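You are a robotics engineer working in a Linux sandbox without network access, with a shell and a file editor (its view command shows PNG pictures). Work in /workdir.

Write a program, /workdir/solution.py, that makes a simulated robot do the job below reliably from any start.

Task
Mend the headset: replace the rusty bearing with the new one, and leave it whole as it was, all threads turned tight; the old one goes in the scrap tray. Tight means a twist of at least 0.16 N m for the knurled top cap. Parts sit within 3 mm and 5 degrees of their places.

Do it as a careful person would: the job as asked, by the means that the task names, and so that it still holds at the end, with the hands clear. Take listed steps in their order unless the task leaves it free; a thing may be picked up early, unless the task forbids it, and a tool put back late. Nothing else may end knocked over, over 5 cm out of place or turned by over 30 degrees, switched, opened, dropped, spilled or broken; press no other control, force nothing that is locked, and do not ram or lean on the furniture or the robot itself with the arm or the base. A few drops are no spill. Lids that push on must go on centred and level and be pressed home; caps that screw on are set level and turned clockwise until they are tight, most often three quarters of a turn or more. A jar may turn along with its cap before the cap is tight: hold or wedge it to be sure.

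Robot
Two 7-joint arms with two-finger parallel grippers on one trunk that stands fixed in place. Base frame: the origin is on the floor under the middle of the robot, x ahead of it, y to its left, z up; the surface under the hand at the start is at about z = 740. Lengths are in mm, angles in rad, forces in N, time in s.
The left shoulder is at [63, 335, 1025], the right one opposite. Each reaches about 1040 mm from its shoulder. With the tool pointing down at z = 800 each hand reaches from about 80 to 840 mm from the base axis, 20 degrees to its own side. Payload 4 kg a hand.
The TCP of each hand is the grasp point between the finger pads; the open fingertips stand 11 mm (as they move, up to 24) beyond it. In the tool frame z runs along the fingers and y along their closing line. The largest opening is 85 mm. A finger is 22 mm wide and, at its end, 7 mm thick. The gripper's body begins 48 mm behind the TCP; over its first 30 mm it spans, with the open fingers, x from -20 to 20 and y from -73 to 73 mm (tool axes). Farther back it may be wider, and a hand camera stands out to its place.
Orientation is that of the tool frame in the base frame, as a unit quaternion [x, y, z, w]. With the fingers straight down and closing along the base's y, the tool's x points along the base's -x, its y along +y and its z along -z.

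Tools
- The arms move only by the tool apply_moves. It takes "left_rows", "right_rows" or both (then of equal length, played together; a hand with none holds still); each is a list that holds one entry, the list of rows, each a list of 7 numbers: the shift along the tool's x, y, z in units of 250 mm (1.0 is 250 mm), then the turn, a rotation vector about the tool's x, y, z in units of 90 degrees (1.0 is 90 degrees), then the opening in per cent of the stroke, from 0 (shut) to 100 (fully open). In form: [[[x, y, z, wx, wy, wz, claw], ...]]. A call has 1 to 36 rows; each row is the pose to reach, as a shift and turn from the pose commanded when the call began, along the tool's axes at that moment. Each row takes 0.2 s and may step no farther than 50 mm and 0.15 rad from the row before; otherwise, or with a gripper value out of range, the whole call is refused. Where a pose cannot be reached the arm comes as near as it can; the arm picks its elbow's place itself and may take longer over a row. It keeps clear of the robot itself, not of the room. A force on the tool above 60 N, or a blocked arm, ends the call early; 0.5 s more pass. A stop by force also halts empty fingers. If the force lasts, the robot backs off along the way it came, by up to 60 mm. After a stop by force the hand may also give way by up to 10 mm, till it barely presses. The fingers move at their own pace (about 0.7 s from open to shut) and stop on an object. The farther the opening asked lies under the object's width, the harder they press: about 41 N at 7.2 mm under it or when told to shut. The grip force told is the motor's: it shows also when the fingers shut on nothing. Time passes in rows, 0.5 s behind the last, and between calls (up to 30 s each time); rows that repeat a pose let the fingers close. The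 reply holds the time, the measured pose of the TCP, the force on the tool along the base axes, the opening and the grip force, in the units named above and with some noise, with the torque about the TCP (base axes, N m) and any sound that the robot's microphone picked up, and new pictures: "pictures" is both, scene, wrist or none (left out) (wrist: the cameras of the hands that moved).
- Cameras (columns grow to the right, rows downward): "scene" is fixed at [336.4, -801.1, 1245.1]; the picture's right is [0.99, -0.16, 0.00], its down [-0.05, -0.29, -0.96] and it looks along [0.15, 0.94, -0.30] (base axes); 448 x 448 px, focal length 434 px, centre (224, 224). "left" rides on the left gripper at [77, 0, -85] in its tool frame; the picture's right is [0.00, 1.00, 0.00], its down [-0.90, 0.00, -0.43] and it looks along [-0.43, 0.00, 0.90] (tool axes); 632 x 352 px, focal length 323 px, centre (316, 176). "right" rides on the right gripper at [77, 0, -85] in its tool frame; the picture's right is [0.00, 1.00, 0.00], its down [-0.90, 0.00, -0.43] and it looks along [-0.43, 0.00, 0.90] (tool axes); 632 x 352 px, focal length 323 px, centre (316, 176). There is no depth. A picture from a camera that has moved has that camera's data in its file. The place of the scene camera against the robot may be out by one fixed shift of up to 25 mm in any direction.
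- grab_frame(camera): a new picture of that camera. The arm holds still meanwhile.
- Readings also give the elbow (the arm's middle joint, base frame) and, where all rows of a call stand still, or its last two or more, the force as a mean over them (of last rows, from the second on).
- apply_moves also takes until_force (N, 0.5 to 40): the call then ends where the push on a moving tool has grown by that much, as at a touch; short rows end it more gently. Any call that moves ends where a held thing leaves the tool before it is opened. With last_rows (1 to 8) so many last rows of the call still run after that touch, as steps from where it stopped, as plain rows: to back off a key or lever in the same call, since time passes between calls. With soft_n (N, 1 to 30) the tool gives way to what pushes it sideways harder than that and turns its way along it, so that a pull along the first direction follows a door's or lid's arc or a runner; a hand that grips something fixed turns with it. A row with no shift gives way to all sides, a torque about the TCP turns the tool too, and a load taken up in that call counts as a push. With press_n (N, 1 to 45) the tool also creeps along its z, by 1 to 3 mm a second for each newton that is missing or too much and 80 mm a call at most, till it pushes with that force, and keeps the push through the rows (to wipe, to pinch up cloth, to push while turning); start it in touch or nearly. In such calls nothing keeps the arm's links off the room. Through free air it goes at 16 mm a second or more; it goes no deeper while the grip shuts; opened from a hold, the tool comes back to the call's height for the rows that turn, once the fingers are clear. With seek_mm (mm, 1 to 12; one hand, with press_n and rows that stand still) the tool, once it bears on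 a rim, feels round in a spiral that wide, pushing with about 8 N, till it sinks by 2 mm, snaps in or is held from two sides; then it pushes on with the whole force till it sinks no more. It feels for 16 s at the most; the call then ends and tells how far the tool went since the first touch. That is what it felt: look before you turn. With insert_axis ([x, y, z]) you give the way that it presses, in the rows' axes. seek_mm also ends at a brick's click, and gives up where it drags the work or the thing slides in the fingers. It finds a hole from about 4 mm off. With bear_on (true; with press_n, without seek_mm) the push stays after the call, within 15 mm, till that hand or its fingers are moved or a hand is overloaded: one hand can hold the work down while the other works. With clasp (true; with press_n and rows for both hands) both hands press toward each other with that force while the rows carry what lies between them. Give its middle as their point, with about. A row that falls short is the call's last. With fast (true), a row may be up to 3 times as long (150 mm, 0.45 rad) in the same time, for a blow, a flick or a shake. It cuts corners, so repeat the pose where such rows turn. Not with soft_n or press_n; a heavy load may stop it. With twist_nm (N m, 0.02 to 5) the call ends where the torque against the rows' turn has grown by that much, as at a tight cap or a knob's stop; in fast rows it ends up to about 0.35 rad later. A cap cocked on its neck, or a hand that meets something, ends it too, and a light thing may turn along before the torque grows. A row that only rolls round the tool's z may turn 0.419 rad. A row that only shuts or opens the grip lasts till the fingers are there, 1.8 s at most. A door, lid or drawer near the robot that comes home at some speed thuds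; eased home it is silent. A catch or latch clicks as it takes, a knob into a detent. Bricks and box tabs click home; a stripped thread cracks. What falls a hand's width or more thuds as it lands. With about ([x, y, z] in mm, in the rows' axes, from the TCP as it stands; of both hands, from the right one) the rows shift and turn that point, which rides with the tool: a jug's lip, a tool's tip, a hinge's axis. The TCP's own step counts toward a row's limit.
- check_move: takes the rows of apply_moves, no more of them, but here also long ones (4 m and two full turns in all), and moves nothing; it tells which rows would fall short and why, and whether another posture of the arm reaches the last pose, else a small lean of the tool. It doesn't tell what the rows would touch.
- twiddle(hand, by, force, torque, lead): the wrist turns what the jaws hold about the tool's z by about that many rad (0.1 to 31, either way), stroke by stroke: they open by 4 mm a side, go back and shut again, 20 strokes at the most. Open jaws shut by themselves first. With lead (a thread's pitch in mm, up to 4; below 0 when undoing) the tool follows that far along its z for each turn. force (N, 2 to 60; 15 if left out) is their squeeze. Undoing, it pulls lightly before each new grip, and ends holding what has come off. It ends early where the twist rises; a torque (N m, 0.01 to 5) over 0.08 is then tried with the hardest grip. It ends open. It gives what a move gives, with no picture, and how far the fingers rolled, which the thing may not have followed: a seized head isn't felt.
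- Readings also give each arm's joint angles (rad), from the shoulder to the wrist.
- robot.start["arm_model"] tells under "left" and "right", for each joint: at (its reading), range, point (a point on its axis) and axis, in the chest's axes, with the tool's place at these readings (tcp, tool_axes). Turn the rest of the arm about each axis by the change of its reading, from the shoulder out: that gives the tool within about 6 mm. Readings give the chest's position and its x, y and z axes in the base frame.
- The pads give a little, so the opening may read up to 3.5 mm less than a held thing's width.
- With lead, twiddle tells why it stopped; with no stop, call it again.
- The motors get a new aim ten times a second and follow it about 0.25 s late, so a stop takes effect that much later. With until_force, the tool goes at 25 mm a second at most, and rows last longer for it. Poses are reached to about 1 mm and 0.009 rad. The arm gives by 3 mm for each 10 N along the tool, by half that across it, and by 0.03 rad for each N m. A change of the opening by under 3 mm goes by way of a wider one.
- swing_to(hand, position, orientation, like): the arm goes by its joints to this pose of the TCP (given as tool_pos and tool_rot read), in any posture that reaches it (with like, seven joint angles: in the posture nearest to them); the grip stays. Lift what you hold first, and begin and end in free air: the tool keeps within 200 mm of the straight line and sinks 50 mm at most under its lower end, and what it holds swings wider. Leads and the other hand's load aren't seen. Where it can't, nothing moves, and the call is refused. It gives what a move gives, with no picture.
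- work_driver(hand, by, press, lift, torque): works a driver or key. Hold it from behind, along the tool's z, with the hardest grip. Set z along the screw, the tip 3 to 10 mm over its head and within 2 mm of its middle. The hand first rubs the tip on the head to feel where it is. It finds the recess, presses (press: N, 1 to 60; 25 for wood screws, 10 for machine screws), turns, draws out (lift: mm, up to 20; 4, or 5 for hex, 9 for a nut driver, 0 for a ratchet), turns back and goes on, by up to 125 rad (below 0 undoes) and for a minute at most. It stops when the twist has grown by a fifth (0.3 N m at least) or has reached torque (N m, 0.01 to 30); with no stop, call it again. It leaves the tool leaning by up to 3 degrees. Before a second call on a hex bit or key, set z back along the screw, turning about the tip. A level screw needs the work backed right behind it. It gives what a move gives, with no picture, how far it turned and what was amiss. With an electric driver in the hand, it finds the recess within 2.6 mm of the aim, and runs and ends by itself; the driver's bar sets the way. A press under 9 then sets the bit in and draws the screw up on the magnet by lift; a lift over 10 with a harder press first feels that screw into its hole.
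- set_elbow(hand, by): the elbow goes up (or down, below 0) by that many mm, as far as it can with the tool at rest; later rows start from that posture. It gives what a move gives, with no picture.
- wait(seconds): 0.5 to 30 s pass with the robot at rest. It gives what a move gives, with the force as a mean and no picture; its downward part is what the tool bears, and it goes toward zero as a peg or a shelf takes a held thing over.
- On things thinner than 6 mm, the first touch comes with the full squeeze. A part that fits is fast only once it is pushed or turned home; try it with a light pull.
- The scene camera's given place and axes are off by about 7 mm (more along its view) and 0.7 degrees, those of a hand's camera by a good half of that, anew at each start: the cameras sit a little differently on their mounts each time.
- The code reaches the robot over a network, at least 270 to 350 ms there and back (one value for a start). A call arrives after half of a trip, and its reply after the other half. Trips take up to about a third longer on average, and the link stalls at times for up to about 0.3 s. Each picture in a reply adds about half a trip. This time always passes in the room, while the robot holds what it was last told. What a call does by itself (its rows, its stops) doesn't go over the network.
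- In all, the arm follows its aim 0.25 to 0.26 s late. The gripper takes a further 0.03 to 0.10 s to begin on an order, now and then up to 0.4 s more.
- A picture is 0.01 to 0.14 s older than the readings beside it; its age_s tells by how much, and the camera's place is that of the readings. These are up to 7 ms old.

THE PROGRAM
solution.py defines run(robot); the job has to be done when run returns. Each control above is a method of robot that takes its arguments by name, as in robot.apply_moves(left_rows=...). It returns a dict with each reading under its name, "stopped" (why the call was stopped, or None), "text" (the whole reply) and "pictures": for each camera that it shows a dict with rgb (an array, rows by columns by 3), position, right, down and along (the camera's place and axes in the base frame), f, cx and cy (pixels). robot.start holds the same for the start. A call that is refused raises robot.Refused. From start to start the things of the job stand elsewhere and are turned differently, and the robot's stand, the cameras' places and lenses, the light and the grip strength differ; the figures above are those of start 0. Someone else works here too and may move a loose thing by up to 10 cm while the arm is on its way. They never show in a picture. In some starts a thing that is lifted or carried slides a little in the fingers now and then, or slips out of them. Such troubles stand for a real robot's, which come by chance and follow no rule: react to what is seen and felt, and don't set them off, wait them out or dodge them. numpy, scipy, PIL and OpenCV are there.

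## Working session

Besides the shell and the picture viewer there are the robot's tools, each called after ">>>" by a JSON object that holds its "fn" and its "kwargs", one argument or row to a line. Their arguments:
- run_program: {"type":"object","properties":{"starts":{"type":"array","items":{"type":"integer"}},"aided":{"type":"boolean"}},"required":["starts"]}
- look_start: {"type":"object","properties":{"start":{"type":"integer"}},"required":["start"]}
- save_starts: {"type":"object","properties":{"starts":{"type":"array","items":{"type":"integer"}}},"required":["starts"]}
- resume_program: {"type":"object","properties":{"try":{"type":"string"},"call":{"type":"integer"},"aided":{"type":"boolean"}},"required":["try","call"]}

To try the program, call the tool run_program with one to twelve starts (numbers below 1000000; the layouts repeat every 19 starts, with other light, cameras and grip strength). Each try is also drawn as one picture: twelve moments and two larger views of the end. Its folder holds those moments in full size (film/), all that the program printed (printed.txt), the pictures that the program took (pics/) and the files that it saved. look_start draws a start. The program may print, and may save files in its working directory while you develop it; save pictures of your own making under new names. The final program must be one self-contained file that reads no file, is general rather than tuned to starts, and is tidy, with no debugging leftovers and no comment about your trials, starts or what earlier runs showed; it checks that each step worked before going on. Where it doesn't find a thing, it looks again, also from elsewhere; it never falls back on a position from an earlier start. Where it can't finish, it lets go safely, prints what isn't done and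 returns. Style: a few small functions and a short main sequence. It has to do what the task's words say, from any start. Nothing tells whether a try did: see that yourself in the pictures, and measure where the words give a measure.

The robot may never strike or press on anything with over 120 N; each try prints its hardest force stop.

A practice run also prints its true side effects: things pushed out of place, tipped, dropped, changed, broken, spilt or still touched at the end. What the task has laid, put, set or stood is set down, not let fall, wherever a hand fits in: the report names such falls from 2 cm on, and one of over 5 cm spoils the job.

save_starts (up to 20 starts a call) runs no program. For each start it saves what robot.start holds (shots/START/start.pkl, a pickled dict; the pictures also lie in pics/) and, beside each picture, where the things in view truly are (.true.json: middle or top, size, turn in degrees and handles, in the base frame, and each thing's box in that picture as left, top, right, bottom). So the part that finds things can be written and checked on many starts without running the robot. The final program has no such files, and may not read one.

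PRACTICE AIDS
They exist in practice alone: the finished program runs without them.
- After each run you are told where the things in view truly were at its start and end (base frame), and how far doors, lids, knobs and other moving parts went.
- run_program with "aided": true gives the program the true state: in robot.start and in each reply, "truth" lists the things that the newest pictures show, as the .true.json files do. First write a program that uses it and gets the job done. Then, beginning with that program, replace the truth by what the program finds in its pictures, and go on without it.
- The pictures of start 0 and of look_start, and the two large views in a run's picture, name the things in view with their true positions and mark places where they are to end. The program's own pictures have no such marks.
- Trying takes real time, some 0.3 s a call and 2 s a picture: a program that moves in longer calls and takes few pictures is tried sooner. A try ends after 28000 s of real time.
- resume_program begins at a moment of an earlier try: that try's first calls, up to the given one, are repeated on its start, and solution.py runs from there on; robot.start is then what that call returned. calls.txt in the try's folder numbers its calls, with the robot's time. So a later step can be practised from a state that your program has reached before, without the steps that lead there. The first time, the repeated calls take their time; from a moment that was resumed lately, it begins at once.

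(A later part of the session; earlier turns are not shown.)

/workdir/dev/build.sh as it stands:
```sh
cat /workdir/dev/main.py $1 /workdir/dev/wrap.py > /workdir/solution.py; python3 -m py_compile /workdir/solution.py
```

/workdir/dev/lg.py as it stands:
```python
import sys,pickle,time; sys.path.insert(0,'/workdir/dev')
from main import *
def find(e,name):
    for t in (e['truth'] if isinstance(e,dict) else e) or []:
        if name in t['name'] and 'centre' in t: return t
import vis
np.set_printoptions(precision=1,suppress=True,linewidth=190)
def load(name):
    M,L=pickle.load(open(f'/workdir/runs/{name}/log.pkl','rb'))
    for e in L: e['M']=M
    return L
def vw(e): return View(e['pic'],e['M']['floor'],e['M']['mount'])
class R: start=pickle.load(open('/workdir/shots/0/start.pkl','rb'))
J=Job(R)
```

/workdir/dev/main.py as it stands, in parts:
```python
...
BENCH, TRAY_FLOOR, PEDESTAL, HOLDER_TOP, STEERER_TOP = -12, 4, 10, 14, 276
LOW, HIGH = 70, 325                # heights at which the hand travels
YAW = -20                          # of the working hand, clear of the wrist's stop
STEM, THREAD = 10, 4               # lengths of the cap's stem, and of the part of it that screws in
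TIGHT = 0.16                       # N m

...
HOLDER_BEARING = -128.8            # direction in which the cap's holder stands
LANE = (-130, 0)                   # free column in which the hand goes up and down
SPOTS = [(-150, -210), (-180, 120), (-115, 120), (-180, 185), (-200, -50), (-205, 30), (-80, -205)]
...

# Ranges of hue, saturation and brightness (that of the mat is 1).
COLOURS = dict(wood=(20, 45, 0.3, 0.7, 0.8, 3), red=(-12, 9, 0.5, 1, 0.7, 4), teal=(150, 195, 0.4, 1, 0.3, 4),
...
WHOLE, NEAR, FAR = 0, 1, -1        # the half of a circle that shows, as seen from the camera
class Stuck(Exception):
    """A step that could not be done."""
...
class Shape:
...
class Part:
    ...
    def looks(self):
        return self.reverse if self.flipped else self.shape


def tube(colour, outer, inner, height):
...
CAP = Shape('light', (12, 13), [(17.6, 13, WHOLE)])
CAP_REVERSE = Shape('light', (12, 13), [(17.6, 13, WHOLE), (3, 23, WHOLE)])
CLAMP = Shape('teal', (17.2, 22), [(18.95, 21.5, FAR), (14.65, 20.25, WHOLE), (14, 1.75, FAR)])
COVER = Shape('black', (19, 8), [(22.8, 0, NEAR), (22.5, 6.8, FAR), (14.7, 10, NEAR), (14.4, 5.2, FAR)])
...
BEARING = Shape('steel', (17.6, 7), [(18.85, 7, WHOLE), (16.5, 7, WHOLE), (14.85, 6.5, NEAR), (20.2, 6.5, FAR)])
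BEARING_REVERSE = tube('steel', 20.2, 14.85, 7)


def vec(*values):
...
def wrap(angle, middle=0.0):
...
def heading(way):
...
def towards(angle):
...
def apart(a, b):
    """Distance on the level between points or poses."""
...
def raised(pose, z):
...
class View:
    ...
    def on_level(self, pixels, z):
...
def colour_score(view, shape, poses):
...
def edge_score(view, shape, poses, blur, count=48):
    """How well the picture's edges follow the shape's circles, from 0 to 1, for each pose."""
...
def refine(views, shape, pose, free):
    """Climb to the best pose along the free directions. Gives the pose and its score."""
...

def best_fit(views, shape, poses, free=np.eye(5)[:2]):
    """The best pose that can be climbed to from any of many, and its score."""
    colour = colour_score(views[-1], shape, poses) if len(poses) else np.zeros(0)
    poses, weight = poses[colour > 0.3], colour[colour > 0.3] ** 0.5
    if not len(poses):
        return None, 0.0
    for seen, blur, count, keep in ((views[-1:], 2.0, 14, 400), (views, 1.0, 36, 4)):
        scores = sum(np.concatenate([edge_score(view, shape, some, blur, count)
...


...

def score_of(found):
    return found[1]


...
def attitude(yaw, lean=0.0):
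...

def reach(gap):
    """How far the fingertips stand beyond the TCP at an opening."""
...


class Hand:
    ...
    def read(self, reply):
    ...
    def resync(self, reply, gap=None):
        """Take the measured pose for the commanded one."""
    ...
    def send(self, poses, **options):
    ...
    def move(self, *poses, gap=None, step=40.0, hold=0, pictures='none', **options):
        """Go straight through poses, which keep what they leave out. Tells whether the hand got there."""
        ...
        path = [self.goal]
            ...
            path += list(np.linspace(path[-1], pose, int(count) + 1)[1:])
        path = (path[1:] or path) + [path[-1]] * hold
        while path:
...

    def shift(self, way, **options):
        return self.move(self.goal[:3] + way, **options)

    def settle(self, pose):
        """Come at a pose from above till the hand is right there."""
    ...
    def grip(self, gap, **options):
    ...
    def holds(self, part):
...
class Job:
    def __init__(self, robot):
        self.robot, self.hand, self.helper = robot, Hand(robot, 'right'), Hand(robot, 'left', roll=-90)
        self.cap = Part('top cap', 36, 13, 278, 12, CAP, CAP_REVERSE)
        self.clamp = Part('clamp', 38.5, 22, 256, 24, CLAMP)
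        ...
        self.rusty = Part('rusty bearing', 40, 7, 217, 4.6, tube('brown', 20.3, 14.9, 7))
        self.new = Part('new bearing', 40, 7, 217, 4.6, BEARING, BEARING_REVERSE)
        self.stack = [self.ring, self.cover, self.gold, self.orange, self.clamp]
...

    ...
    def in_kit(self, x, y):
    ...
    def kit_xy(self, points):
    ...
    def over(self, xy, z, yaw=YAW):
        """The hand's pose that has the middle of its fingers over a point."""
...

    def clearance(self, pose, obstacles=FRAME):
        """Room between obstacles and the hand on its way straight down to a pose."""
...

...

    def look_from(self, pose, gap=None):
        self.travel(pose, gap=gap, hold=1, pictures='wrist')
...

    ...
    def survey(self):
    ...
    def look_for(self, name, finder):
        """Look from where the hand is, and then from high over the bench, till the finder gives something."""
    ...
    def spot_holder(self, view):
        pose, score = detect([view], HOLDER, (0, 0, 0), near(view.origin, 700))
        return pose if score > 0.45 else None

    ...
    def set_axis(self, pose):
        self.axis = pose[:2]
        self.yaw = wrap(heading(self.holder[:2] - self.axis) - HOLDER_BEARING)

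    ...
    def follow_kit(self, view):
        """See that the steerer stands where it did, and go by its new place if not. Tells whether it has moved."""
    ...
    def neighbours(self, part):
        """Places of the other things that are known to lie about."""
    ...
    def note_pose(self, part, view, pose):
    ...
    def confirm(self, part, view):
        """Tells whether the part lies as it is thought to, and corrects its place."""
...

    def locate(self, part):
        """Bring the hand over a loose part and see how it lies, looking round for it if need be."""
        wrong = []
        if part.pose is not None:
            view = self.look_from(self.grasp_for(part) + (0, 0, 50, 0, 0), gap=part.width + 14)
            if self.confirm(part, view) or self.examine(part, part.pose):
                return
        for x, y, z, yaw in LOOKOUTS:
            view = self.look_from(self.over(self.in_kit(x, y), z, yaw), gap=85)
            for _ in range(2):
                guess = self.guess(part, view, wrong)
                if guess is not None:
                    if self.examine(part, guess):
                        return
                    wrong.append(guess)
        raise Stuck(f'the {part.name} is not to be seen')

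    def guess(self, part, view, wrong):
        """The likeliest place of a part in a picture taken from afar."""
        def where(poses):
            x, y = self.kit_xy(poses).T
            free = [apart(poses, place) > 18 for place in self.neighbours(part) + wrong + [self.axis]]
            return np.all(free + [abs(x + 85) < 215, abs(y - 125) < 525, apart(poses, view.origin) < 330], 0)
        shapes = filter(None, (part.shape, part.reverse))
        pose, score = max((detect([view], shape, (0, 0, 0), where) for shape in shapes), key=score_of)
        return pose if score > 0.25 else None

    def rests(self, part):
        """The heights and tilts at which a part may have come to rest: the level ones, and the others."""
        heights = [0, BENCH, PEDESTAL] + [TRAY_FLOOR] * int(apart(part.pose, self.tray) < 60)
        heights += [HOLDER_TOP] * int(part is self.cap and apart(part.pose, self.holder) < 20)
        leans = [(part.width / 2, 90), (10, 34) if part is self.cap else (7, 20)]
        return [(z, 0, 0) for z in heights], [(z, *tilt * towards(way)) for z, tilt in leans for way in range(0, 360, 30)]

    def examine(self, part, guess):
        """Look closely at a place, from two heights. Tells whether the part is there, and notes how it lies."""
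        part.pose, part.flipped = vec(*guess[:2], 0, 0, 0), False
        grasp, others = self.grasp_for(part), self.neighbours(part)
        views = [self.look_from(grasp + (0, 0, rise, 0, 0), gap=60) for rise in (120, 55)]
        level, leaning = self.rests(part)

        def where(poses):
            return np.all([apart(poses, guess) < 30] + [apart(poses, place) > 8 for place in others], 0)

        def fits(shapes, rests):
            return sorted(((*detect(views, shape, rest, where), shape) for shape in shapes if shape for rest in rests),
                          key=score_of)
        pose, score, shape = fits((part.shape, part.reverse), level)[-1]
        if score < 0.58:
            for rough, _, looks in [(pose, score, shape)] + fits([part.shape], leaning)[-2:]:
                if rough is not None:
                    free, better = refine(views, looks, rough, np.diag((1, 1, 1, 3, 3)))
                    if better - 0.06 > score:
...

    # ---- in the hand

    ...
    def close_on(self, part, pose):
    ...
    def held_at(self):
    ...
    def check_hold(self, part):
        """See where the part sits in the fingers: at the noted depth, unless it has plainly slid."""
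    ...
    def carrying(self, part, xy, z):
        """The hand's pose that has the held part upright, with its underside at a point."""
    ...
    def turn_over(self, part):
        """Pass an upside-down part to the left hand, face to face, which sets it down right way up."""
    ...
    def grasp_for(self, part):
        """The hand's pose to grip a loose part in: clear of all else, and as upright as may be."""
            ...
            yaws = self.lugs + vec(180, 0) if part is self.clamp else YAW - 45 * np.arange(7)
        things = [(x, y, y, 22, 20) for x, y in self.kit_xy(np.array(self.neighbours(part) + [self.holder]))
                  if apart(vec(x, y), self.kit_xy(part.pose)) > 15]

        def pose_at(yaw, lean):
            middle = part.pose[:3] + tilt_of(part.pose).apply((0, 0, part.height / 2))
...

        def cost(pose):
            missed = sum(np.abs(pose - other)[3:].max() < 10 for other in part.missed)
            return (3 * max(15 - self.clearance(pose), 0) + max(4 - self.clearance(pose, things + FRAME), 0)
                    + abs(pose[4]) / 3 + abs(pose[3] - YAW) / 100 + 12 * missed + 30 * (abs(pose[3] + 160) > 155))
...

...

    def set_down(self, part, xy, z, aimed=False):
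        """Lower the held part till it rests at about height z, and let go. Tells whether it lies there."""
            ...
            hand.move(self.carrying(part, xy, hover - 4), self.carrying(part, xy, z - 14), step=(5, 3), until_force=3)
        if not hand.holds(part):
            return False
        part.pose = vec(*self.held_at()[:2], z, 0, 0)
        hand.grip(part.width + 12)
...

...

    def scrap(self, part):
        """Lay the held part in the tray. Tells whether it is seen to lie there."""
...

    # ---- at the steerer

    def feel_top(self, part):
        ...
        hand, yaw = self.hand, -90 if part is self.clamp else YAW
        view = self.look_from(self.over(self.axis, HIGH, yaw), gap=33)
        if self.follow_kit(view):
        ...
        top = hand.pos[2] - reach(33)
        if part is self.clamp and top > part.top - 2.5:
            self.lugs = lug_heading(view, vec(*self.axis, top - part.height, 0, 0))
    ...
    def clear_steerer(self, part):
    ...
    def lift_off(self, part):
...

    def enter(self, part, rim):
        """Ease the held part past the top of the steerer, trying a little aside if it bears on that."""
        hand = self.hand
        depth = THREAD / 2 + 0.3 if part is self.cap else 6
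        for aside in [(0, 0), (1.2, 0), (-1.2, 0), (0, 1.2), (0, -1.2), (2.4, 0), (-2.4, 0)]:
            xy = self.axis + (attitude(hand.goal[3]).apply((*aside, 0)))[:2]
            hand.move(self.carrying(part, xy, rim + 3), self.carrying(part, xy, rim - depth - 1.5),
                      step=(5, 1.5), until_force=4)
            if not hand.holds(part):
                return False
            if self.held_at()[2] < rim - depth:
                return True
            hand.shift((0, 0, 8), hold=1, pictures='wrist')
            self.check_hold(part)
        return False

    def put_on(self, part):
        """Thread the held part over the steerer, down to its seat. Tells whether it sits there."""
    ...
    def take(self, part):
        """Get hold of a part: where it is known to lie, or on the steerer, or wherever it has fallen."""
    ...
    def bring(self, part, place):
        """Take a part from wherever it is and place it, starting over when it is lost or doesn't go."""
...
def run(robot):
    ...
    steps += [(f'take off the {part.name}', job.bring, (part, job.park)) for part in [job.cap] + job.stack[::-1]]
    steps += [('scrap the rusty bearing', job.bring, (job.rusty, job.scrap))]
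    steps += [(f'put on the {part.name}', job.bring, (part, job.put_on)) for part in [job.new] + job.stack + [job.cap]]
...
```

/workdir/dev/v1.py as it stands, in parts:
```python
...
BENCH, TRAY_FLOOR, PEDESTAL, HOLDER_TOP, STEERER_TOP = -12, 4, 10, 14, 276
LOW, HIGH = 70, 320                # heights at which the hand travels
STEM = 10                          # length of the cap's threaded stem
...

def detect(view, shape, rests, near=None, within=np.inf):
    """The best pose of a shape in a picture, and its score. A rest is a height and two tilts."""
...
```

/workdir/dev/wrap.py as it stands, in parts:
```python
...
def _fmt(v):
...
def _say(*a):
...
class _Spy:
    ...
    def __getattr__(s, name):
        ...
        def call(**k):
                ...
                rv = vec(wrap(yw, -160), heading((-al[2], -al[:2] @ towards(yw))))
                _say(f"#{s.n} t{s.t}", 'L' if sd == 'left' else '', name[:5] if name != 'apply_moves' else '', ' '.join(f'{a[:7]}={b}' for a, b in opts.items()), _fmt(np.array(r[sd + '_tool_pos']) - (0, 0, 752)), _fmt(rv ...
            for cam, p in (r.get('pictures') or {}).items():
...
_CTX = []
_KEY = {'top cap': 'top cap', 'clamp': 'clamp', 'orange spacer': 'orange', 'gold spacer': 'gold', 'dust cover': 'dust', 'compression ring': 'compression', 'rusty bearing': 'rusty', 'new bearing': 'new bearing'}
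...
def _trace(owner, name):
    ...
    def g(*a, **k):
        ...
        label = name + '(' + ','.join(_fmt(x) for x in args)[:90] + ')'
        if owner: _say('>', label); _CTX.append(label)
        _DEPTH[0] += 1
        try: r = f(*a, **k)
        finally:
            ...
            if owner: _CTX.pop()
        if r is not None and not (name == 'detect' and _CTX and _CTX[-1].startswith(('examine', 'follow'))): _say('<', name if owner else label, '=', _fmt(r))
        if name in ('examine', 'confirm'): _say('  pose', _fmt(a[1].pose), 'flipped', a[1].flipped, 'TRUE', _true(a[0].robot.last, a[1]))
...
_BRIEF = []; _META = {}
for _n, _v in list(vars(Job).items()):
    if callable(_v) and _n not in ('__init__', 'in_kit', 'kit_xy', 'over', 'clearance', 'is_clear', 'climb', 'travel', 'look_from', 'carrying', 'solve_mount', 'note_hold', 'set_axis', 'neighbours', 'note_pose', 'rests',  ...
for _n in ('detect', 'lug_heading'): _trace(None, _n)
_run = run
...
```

View /workdir/view/a.png

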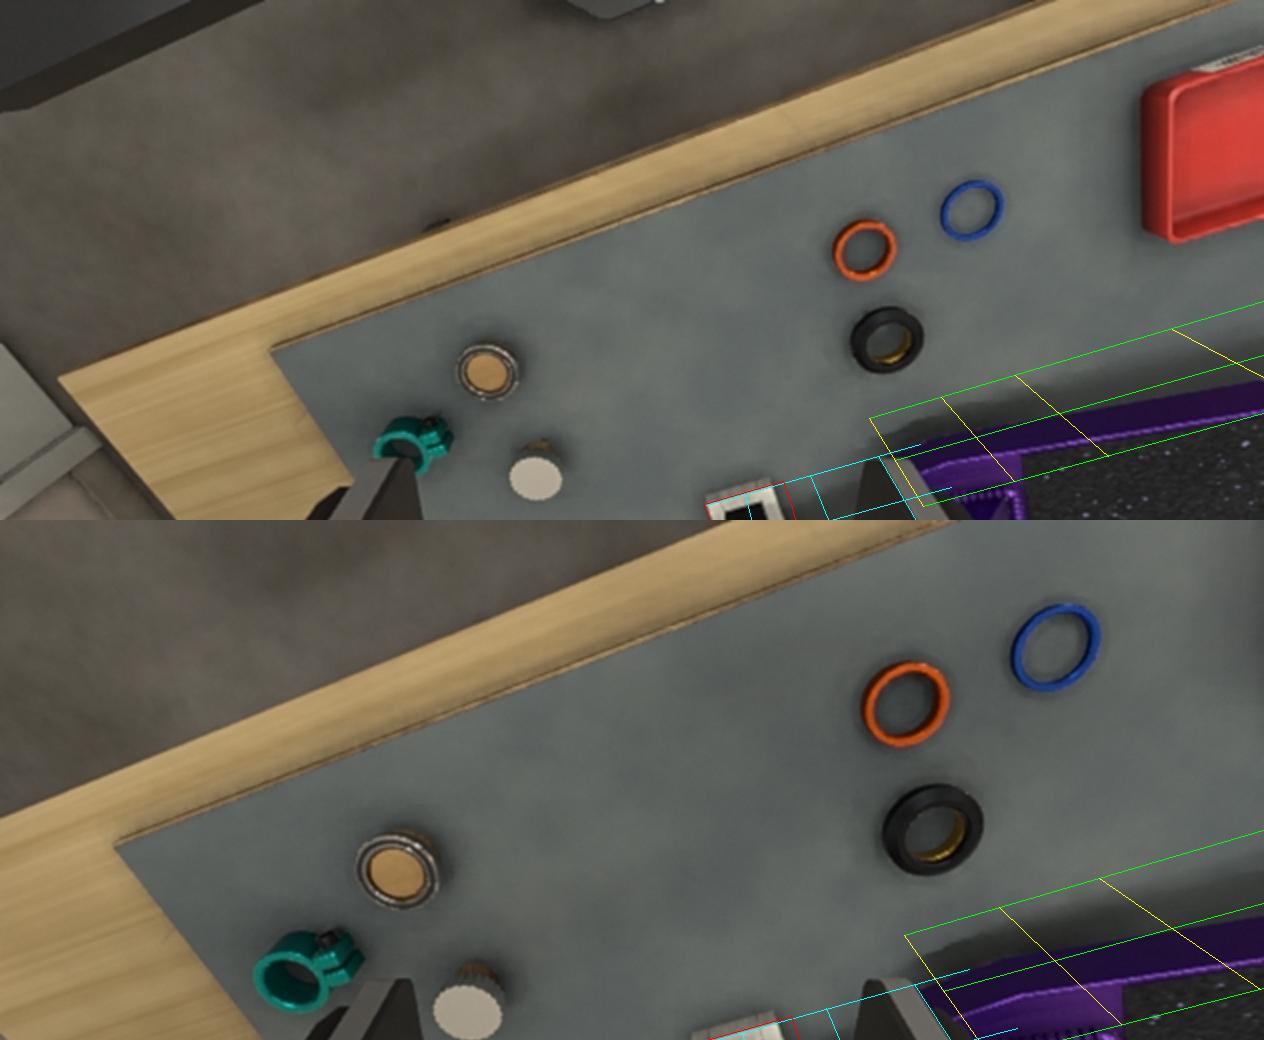

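```bash
cd /workdir && cp dev/main.py dev/v2.py && python3 - <<'E'
import re
s=open('dev/main.py').read()
def rep(a,b):
    global s
    assert s.count(a)==1,(s.count(a),a)
    s=s.replace(a,b)
def between(a,b,new):
    global s
    i=s.index(a); j=s.index(b,i)
    s=s[:i]+new+s[j:]
rep("LOW, HIGH = 70, 325 ","LOW, HIGH = 70, 320 ")
between("LANE = (-130, 0)","# Ranges of hue",'''LANE, FRONT = (-145, 0), (-15, -165)  # where the hand goes up and down, and where it passes round the fork
SPOTS = [(-150, -210), (-180, 120), (-115, 120), (-180, 185), (-200, -50), (-205, 30), (-80, -205)]
LOOKOUTS = [(-150, 0, 240, YAW, 0), (-190, 180, 210, YAW, 0), (-170, -170, 210, YAW, 0), (-150, 90, 90, YAW, -25),
            (-150, 280, 90, YAW, -25), (10, -130, 200, -270, 0), (-150, 280, 150, -290, 0), (-80, -100, HIGH, YAW, -20),
            (-120, -150, 250, -120, 0), (-150, 130, HIGH, YAW, -20)]
# The steerer, the down tube, the deck, its prop, and the bench beyond the mat: x, y from, y to, radius, bottom, top.
OBSTACLES = [(0, 0, 0, 25, 0, 295), (0, 0, 70, 25, 100, 215), (0, 70, 140, 25, 50, 165), (0, 150, 560, 54, 48, 95),
             (0, 440, 440, 55, 0, 50), (170, -100, 560, 60, 0, 200)]
SHOE = (0, 0, 0, 32, 0, 12)        # under the fork

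# Balls round the hand, in the tool's frame: x, y, z, radius.
HAND = np.array([(0, s * y, z, r) for s in (-1, 1) for y, z, r in ((30, 12, 11), (38, -15, 14), (48, -50, 22))]
                + [(0, 0, -z, 42) for z in (100, 150, 200, 250, 300)] + [(-38, 0, -90, 24), (77, 0, -90, 22)]
                + [(58, y, -141, 22) for y in (-25, 25)])
SHOULDER, ARM, WRIST = (62, -335, 1025), 725, 310  # the right arm's reach, and how far its wrist is behind the TCP

''')
rep("CAP_REVERSE = Shape('light', (12, 13), [(17.6, 13, WHOLE), (3, 23, WHOLE)])\n","")
rep("BEARING_REVERSE = tube('steel', 20.2, 14.85, 7)\n","")
rep("CAP, CAP_REVERSE)","CAP)")
rep("BEARING, BEARING_REVERSE)","BEARING)")
rep("return self.reverse if self.flipped else self.shape","return self.flipped and self.reverse or self.shape")
between("def best_fit(","def score_of(",'''def shortlist(views, shape, poses, blur, count, keep):
    colour = colour_score(views[-1], shape, poses) if len(poses) else np.zeros(0)
    poses, weight = poses[colour > 0.3], colour[colour > 0.3] ** 0.5
    scores = [sum(edge_score(view, shape, poses[i:i + 2000], blur, count) for view in views)
              for i in range(0, len(poses), 2000)]
    return poses[np.argsort(-np.concatenate([[], *scores]) * weight)[:keep]]


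def best_fit(views, shape, poses, free=np.eye(5)[:2], rises=(0,)):
    """The best pose that can be climbed to from any of many, raised along the line of sight, and its score."""
    poses = shortlist(views[-1:], shape, poses, 2.0, 14, 400)
    sight = np.c_[poses[:, :3] - views[-1].origin, 0 * poses[:, 3:]]
    poses = shortlist(views, shape, np.concatenate([poses + rise * sight / sight[:, 2:3] for rise in rises]), 1.0, 36, 4)
    return max((refine(views, shape, pose, free) for pose in poses), key=score_of, default=(None, 0.0))


def places(view, z, where):
    """Points at a height, two pixels apart, within a region."""
    rows, columns = view.rgb.shape[:2]
    points = view.on_level(np.mgrid[0:columns:2, 0:rows:2].reshape(2, -1).T, z)
    return points[where(points)]


def detect(view, shape, rest, where):
    """The best pose of a shape within a region, and its score. Its rest is a height and two tilts."""
    points = places(view, rest[0], where)
    return best_fit([view], shape, np.c_[points, np.tile(rest[1:], (len(points), 1))])


def triangulate(views, shape, where):
    """The best pose of a shape that lies or leans in any way, and its score."""
    tilts = np.array([(0, 0)] + [tilt * towards(way) for tilt in (18, 35, 85) for way in range(0, 360, 24)])
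    points = places(views[-1], 5, where)
    poses = np.c_[np.repeat(points, len(tilts), 0), np.tile(tilts, (len(points), 1))]
    pose, score = best_fit(views, shape, poses, np.diag((1, 1, 1, 3, 3)), np.arange(-18, 20, 1.5))
    if pose is None or np.linalg.norm(pose[3:]) > 9:
        return pose, score
    pose, score = refine(views, shape, pose * (1, 1, 1, 0, 0), np.eye(5)[:3])
    rest = min((BENCH, 0, TRAY_FLOOR, PEDESTAL, HOLDER_TOP), key=lambda z: abs(z - pose[2]))
    return vec(*pose[:2], rest if abs(rest - pose[2]) < 2.5 else pose[2], 0, 0), score


''')
s=s.replace("detect([view], ","detect(view, ")
between("        path = (path[1:] or path)","    def shift(",'''        path, shortfalls = (path[1:] or path) + [path[-1]] * hold, 0
        while path:
            now = list(itertools.takewhile(lambda p: abs(p[3] - self.goal[3]) < 140, path[:36]))
            if not self.send(now, pictures='none' if path[len(now):] else pictures, **options):
                shortfalls += 1
                rest = np.array(path[np.linalg.norm(np.array(now) - self.goal, axis=1).argmin():])
                if self.stopped or shortfalls > 2 or np.any(np.abs(rest[0] - self.goal) > (25, 25, 25, 5, 5)):
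                    return False
                path = list(rest)
            else:
                path = path[len(now):]
        return True

''')
between("    def clearance(","    def look_from(",'''    def clearance(self, pose, obstacles=OBSTACLES):
        """Room between obstacles and the hand at a pose."""
        balls = attitude(*pose[3:]).apply(HAND[:, :3]) + pose[:3]
        (x, y), z = self.kit_xy(balls).T, balls[:, 2]
        return min((np.hypot(np.maximum(np.hypot(x - x0, y - np.clip(y, y0, y1)) - radius, 0), z - np.clip(z, bottom, top))
                    - HAND[:, 3]).min() for x0, y0, y1, radius, bottom, top in obstacles)

    def awkwardness(self, pose):
        """How unfit a pose is: near the frame, out of reach, leaning, or turned far."""
        wrist = backed(pose, WRIST)[:3] + (0, 0, self.hand.floor)
        return (3 * max(15 - self.clearance(pose), 0) + 3 * max(np.linalg.norm(wrist - SHOULDER) - ARM, 0)
                + abs(pose[4]) / 3 + abs(pose[3] - YAW) / 100 + 30 * (abs(pose[3] + 160) > 155))

    def detour(self, start, goal):
        """The plainest way round the frame that has room."""
        def way(*vias):
            poses = [vec(*self.in_kit(*via), max(start[2], goal[2]), goal[3], 0) for via in vias]
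            return [start, *(np.r_[pose[:3], start[3], 0] for pose in poses[:1]), *poses, goal]

        def room(poses):
            return min(20, *(self.clearance(p) for a, b in zip(poses, poses[1:]) for p in np.linspace(a, b, 15)))
        return max((way(), way(LANE), way(FRONT), way(LANE, FRONT), way(FRONT, LANE)), key=room)

    def route(self, start, goal):
        """The way between two poses: over the frame when high, round it when low, and up or down in the lane."""
        if apart(start, goal) < 8 and np.abs(start - goal)[3:].max() < 5:
            return []
        if start[2] < goal[2]:
            return self.route(goal, start)[::-1]
        if goal[2] > HIGH - 30:
            return [raised(start, HIGH), raised(goal, HIGH)]
        start, goal = raised(start, LOW), raised(goal, LOW)
        if start[2] < HIGH - 30:
            return self.detour(start, goal)
        lane = vec(*self.in_kit(*LANE), goal[2], goal[3], 0)
        return [raised(start, HIGH), raised(lane, HIGH), *self.detour(lane, goal)]

    def travel(self, goal, **options):
        """Go to a pose, and feel the way over the last stretch if that ends close by the frame."""
        route = self.route(self.hand.goal, goal)
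        if len(route) > 1 and goal[2] < HIGH - 30 and self.clearance(goal) < 12:
            return (self.hand.move(*route[:-1], gap=options.get('gap'))
                    and self.hand.move(goal, until_force=8, **options))
        return self.hand.move(*route, goal, **options)

''')
rep('''def reach(gap):''','''def backed(pose, distance):
    """A hand's pose, drawn back along the fingers."""
    return np.r_[pose[:3] - attitude(*pose[3:]).apply((0, 0, distance)), pose[3:]]


def reach(gap):''')
between("    def locate(","    def guess(",'''    def locate(self, part):
        """Bring the hand before a loose part and see how it lies, looking round for it if need be."""
        if part.pose is not None:
            if not part.missed and self.confirm(part, self.look_from(self.approach(part), gap=part.width + 14)):
                return
            if self.examine(part, part.pose):
                return
        wrong = []
        for x, y, *pose in LOOKOUTS:
            view = self.look_from(vec(*self.in_kit(x, y), *pose), gap=85)
            for _ in range(2):
                guess = self.guess(part, view, wrong)
                if guess is None:
                    break
                if self.examine(part, guess):
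                    return
                wrong.append(guess)
        raise Stuck(f'the {part.name} is not to be seen')

''')
between("    def guess(","    # ---- in the hand",'''    def guess(self, part, view, wrong):
        """The likeliest place of a part in a picture taken from afar."""
        def where(poses):
            x, y = self.kit_xy(poses).T
            free = [apart(poses, place) > 18 for place in self.neighbours(part) + wrong + [self.axis]]
            return np.all(free + [abs(x + 60) < 230, abs(y - 125) < 525, apart(poses, view.origin) < 400], 0)
        pose, score = detect(view, part.shape, (0, 0, 0), where)
        return pose if score > 0.25 else None

    def vantage(self, place):
        """Two poses side by side from which the camera has a free view of a place."""
        def pair(yaw, back):
            return [self.over(place[:2] - back * towards(yaw) + side * towards(yaw + 90), 100, yaw) for side in (-50, 50)]

        def cost(poses):
            below_camera = [np.r_[pose[:2] - 50 * towards(pose[3]), 60, pose[3:]] for pose in poses]
            return sum(map(self.awkwardness, poses + below_camera)) + apart(poses[0], place) / 100
        return min((pair(yaw, back) for yaw in YAW - 45 * np.arange(7) for back in (0, 45, 80)), key=cost)

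    def examine(self, part, guess):
        """Look closely at a place, from two sides. Tells whether the part is there, and notes how it lies."""
        views = [self.look_from(pose, gap=85) for pose in self.vantage(guess)]

        def where(poses):
            return np.all([apart(poses, guess) < 25] + [apart(poses, place) > 8 for place in self.neighbours(part)], 0)
        pose, score, shape = max(((*triangulate(views, shape, where), shape)
                                  for shape in (part.shape, part.reverse) if shape), key=score_of)
        if score < 0.4:
            part.pose = None
            return False
        part.flipped = pose[2] < STEM - 3 and not pose[3:].any() if part is self.cap else shape is part.reverse
        self.note_pose(part, views[-1], pose)
        return True

''')
between("        things = [(x, y, y, 22, 20)","        def pose_at(",'''        things = [SHOE] + [(x, y, y, 21, 0, 20) for x, y in self.kit_xy(np.array(self.neighbours(part) + [self.holder]))
                           if apart(vec(x, y), self.kit_xy(part.pose)) > 15]

''')
between("            return (3 * max(15 - self.clearance(pose), 0) + max(4","    def set_down(",'''            crowded = max(4 - self.clearance(pose, things), 0) + max(15 - self.clearance(backed(pose, 50)), 0)
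            return self.awkwardness(pose) + crowded + 12 * missed
        return min((pose_at(yaw, lean) for yaw in wrap(yaws, -160) for lean in (0, 15, -15, 28, -28, 40)), key=cost)

    def approach(self, part):
        return backed(self.grasp_for(part), 50)

    def pick_up(self, part):
        """Grip a part that lies loose. Tells whether it is held."""
        hand = self.hand
        self.locate(part)
        grasp = self.grasp_for(part)
        self.travel(backed(grasp, 50), gap=part.width + 14)
        if hand.move(grasp, step=5, until_force=8):
            hand.settle(grasp)
        if not (np.linalg.norm(hand.pos - grasp[:3]) < 7 and self.close_on(part, part.pose)):
            part.missed.append(grasp)
            hand.grip(part.width + 14)
        hand.move(backed(hand.goal, 50), step=20)
        return hand.holds(part)

''')
rep('''        if not hand.holds(part):
            return False
        part.pose = vec(*self.held_at()[:2], z, 0, 0)''','''        if not hand.holds(part) or self.held_at()[2] > z + 11:
            return False
        part.pose = vec(*self.held_at()[:2], z, 0, 0)''')
between("    def scrap(","    # ---- at the steerer",'''    def find_tray(self):
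        self.look_from(self.over(self.tray - 45 * towards(self.yaw) - 105 * towards(self.yaw + 90), 170))
        self.tray = self.look_for('scrap tray', spot_tray)

    def scrap(self, part):
        """Lay the held part in the near half of the tray. Tells whether it is seen to lie there."""
        place = self.tray + 20 * towards(heading(SHOULDER[:2] - self.tray))
        laid = self.set_down(part, place, TRAY_FLOOR)
        self.find_tray()
        return laid and apart(part.pose, self.tray) < 30

''')
between("        view = self.look_from(self.over(self.axis, HIGH, yaw), gap=33)","        if part is self.clamp and top >",'''        view = self.look_from(self.over(self.axis, HIGH + 2, yaw), gap=FEELER)
        if self.follow_kit(view):
            view = self.look_from(self.over(self.axis, HIGH + 2, yaw))
        opening = hand.opening
        hand.move(self.over(self.axis, 210 + reach(FEELER), yaw), step=4, until_force=5)
        wedged = hand.opening > opening + 0.8
        top = hand.pos[2] - reach(FEELER) + 2.3 * wedged
''')
rep("TIGHT = 0.16 ","FEELER = 32.5                      # opening at which the fingertips pass the steerer, but not the parts on it\nTIGHT = 0.16 ")
rep("    steps += [('scrap the rusty bearing'","    steps += [('find the scrap tray', job.find_tray, ()), ('scrap the rusty bearing'")
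between("    def enter(","    def put_on(",'''    def enter(self, part, rim):
        """Ease the held part past the top of the steerer, trying a little aside if it bears on that."""
        hand = self.hand
        depth = THREAD / 2 + 0.3 if part is self.cap else 5
        for aside in [(0, 0), (0.8, 0), (-0.8, 0), (0, 0.8), (0, -0.8), (0, 0), (1.8, 0), (-1.8, 0), (-3, 0), (3, 0)]:
            xy = self.axis + (attitude(hand.goal[3]).apply((*aside, 0)))[:2]
            hand.move(self.carrying(part, xy, rim + 3), self.carrying(part, xy, rim - depth - 4),
                      step=(5, 1.5), until_force=4)
            if not hand.holds(part):
                return False
            if self.held_at()[2] < rim - depth:
                return True
            hand.shift((0, 0, 8), hold=1, pictures='wrist')
            self.check_hold(part)
        return False

''')
open('dev/main.py','w').write(s)
w=open('dev/wrap.py').read()
w=w.replace("'is_clear', 'climb',","'awkwardness', 'detour', 'route', 'approach', 'grasp_for', 'vantage',")
w=w.replace("for _n in ('detect', 'lug_heading')","for _n in ('triangulate',)")
w=w.replace(".replace('the force on the tool changed by as much as was asked for', 'TOUCH')",".replace('the force on the tool changed by as much as was asked', 'TOUCH').split('; the commanded')[0]")
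w=w.replace("if r is not None and not","if r is not None and not (name == 'follow_kit' and not r) and not").replace("if owner: _say('>', label); _CTX.append(label)","if owner:\n            _CTX.append(label)\n            if name not in ('follow_kit', 'confirm', 'check_hold', 'guess'): _say('>', label)")
open('dev/wrap.py','w').write(w)
E
cat > dev/pd.py <<'E'


def get(job, part):
    for _ in range(5):
        if job.hand.holds(part) or job.take(part): return
    raise Stuck('get')

def drop(job, part, x, y, z, lean=0, yaw=YAW, tilt=0):
    get(job, part)
    job.travel(np.r_[job.in_kit(x, y), z, yaw, 0]); job.hand.move(np.r_[job.hand.goal[:4], lean])
    job.hand.grip(part.width + 20); job.hand.move(np.r_[job.hand.goal[:4], 0], hold=5)
    _say('DROPPED'); _BRIEF.append('DROP')
    job.locate(part)

def seek_test(job, part, offs):
    hand = job.hand
    for aside in offs:
        get(job, part)
        job.look_from(raised(job.carrying(part, job.axis, 291), HIGH)); job.check_hold(part)
        xy = job.axis + attitude(hand.goal[3]).apply((*aside, 0))[:2]
        hand.move(job.carrying(part, xy, 278), step=8)
        r = job.robot.apply_moves(right_rows=[[[0, 0, 0, 0, 0, 0, hand.gap / .85]] * 2], press_n=8, seek_mm=3, pictures='wrist')
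        hand.resync(r, hand.gap)
        t = [t for t in r['truth'] if _KEY[part.name] in t['name'] and 'centre' in t]
        _say('SEEK', part.name, aside, _fmt(job.held_at()), r['stopped'], t and (t[0]['centre'], t[0]['tilt']))
        if job.held_at()[2] < 270:
            hand.move(job.carrying(part, job.axis, part.seat - 3), step=4, until_force=9); job.clear_steerer(part)
        else:
            job.lift_off(part); job.park(part)

def run(robot):
    job = Job(robot); job.survey(); new, cap = job.new, job.cap
    park = lambda p: job.bring(p, job.park)
    park(cap); park(job.clamp)
    seek_test(job, job.orange, [(1.5, 0), (0, -2)]); park(job.orange); park(job.gold); park(job.cover)
    seek_test(job, job.ring, [(1.5, 0), (-2, 0), (0, 2)]); park(job.ring)
    job.find_tray(); job.bring(job.rusty, job.scrap)
    for x, y, z, lean in [(-48, -22, 320, 0), (-145, 0, 300, 15)]:
        drop(job, new, x, y, z, lean); park(new)
    for x, y, z, lean in [(-145, 0, 300, 10), (-145, 0, 200, 25), (-40, -20, 320, 0), (-145, 0, 100, 30)]:
        drop(job, cap, x, y, z, lean); park(cap)
    get(job, job.cover); job.turn_over(job.cover); job.examine(job.cover, job.cover.pose); job.cover.flipped = True; park(job.cover)
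    for x, y, z, lean in [(10, -45, 320, 0), (-45, 55, 320, 0)]:
        drop(job, new, x, y, z, lean); park(new)
E
sh dev/build.sh dev/pd.py && cat > dev/u6.py <<'E'
from lg import *
J.hand.floor=752
for ax in [(651,-90),(501,10),(551,-189)]:
    J.axis=vec(*ax); J.holder=J.in_kit(-105,-130); J.tray=J.in_kit(-170,340)
    print(ax,'lookouts',[ (round(J.awkwardness(vec(*J.in_kit(x,y),*p))),round(J.clearance(vec(*J.in_kit(x,y),*p)))) for x,y,*p in LOOKOUTS])
    for k in [(-145,0),(-50,-20),(10,-52),(55,0),(-45,55),(-50,200),(-20,250),(-170,340)]:
        J.new.pose=vec(*J.in_kit(*k),0,0,0); t=time.time(); g=J.grasp_for(J.new); v=J.vantage(J.new.pose); r=J.route(vec(*J.axis,HIGH,YAW,0),backed(g,50))
        print('  ',k,g[3:],round(J.clearance(g)),round(J.awkwardness(g)),'van',v[0][3],round(apart(v[0],J.new.pose)),round(J.awkwardness(v[0])+J.awkwardness(v[1])),'route',len(r),round(min(J.clearance(p) for a,b in zip(r[2:],r[3:]) for p in np.linspace(a,b,15))),round(time.time()-t,2))
E
python3 dev/u6.py
```

```text
(651, -90) lookouts [(0, 73), (0, 152), (0, 151), (8, 74), (8, 70), (2, 44), (3, 69), (7, 64), (1, 80), (7, 150)]
   (-145, 0) [-20.   0.] 61 0 van -20.0 50 0 route 4 61 0.14
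   (-50, -20) [-155.   40.] 12 25 van -20.0 94 0 route 4 28 0.21
   (10, -52) [-245.  -28.] 17 12 van -290.0 94 5 route 6 13 0.25
   (55, 0) [-20.   0.] -22 111 van -290.0 94 233 route 6 -22 0.28
   (-45, 55) [-155.   40.] 2 52 van -20.0 94 0 route 4 26 0.24
   (-50, 200) [-200.   40.] -7 80 van -20.0 94 0 route 4 3 0.19
   (-20, 250) [-20. -15.] -22 116 van -20.0 94 193 route 4 -14 0.19
   (-170, 340) [-20.   0.] 58 0 van -290.0 67 5 route 4 61 0.23
(501, 10) lookouts [(0, 73), (0, 152), (0, 151), (8, 74), (8, 70), (2, 44), (3, 69), (7, 64), (1, 80), (7, 150)]
   (-145, 0) [-20.   0.] 61 0 van -20.0 50 0 route 4 61 0.27
   (-50, -20) [-155.   40.] 12 25 van -20.0 94 0 route 4 28 0.25
   (10, -52) [-245.  -28.] 17 12 van -290.0 94 5 route 6 13 0.21
   (55, 0) [-20.   0.] -22 111 van -290.0 94 233 route 6 -22 0.2
   (-45, 55) [-155.   40.] 2 52 van -20.0 94 0 route 4 26 0.25
   (-50, 200) [-200.   40.] -7 80 van -20.0 94 0 route 4 3 0.21
   (-20, 250) [-20. -15.] -22 116 van -20.0 94 180 route 4 -14 0.22
   (-170, 340) [-65.  15.] 44 5 van -290.0 67 5 route 4 38 0.26
(551, -189) lookouts [(0, 73), (0, 152), (0, 151), (8, 74), (8, 70), (2, 44), (3, 69), (7, 64), (1, 80), (7, 150)]
   (-145, 0) [-20.   0.] 61 0 van -20.0 50 0 route 4 61 0.25
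   (-50, -20) [-155.   40.] 12 25 van -20.0 94 0 route 4 28 0.23
   (10, -52) [-245.  -28.] 17 12 van -290.0 94 5 route 6 13 0.2
   (55, 0) [-20.   0.] -22 111 van -290.0 94 233 route 6 -22 0.22
   (-45, 55) [-155.   40.] 2 52 van -20.0 94 0 route 4 26 0.22
   (-50, 200) [-200.   40.] -7 80 van -20.0 94 0 route 4 3 0.19
   (-20, 250) [-20.   0.] -22 111 van -20.0 94 37 route 4 -19 0.19
   (-170, 340) [-20.   0.] 58 0 van -20.0 50 0 route 4 61 0.19
```

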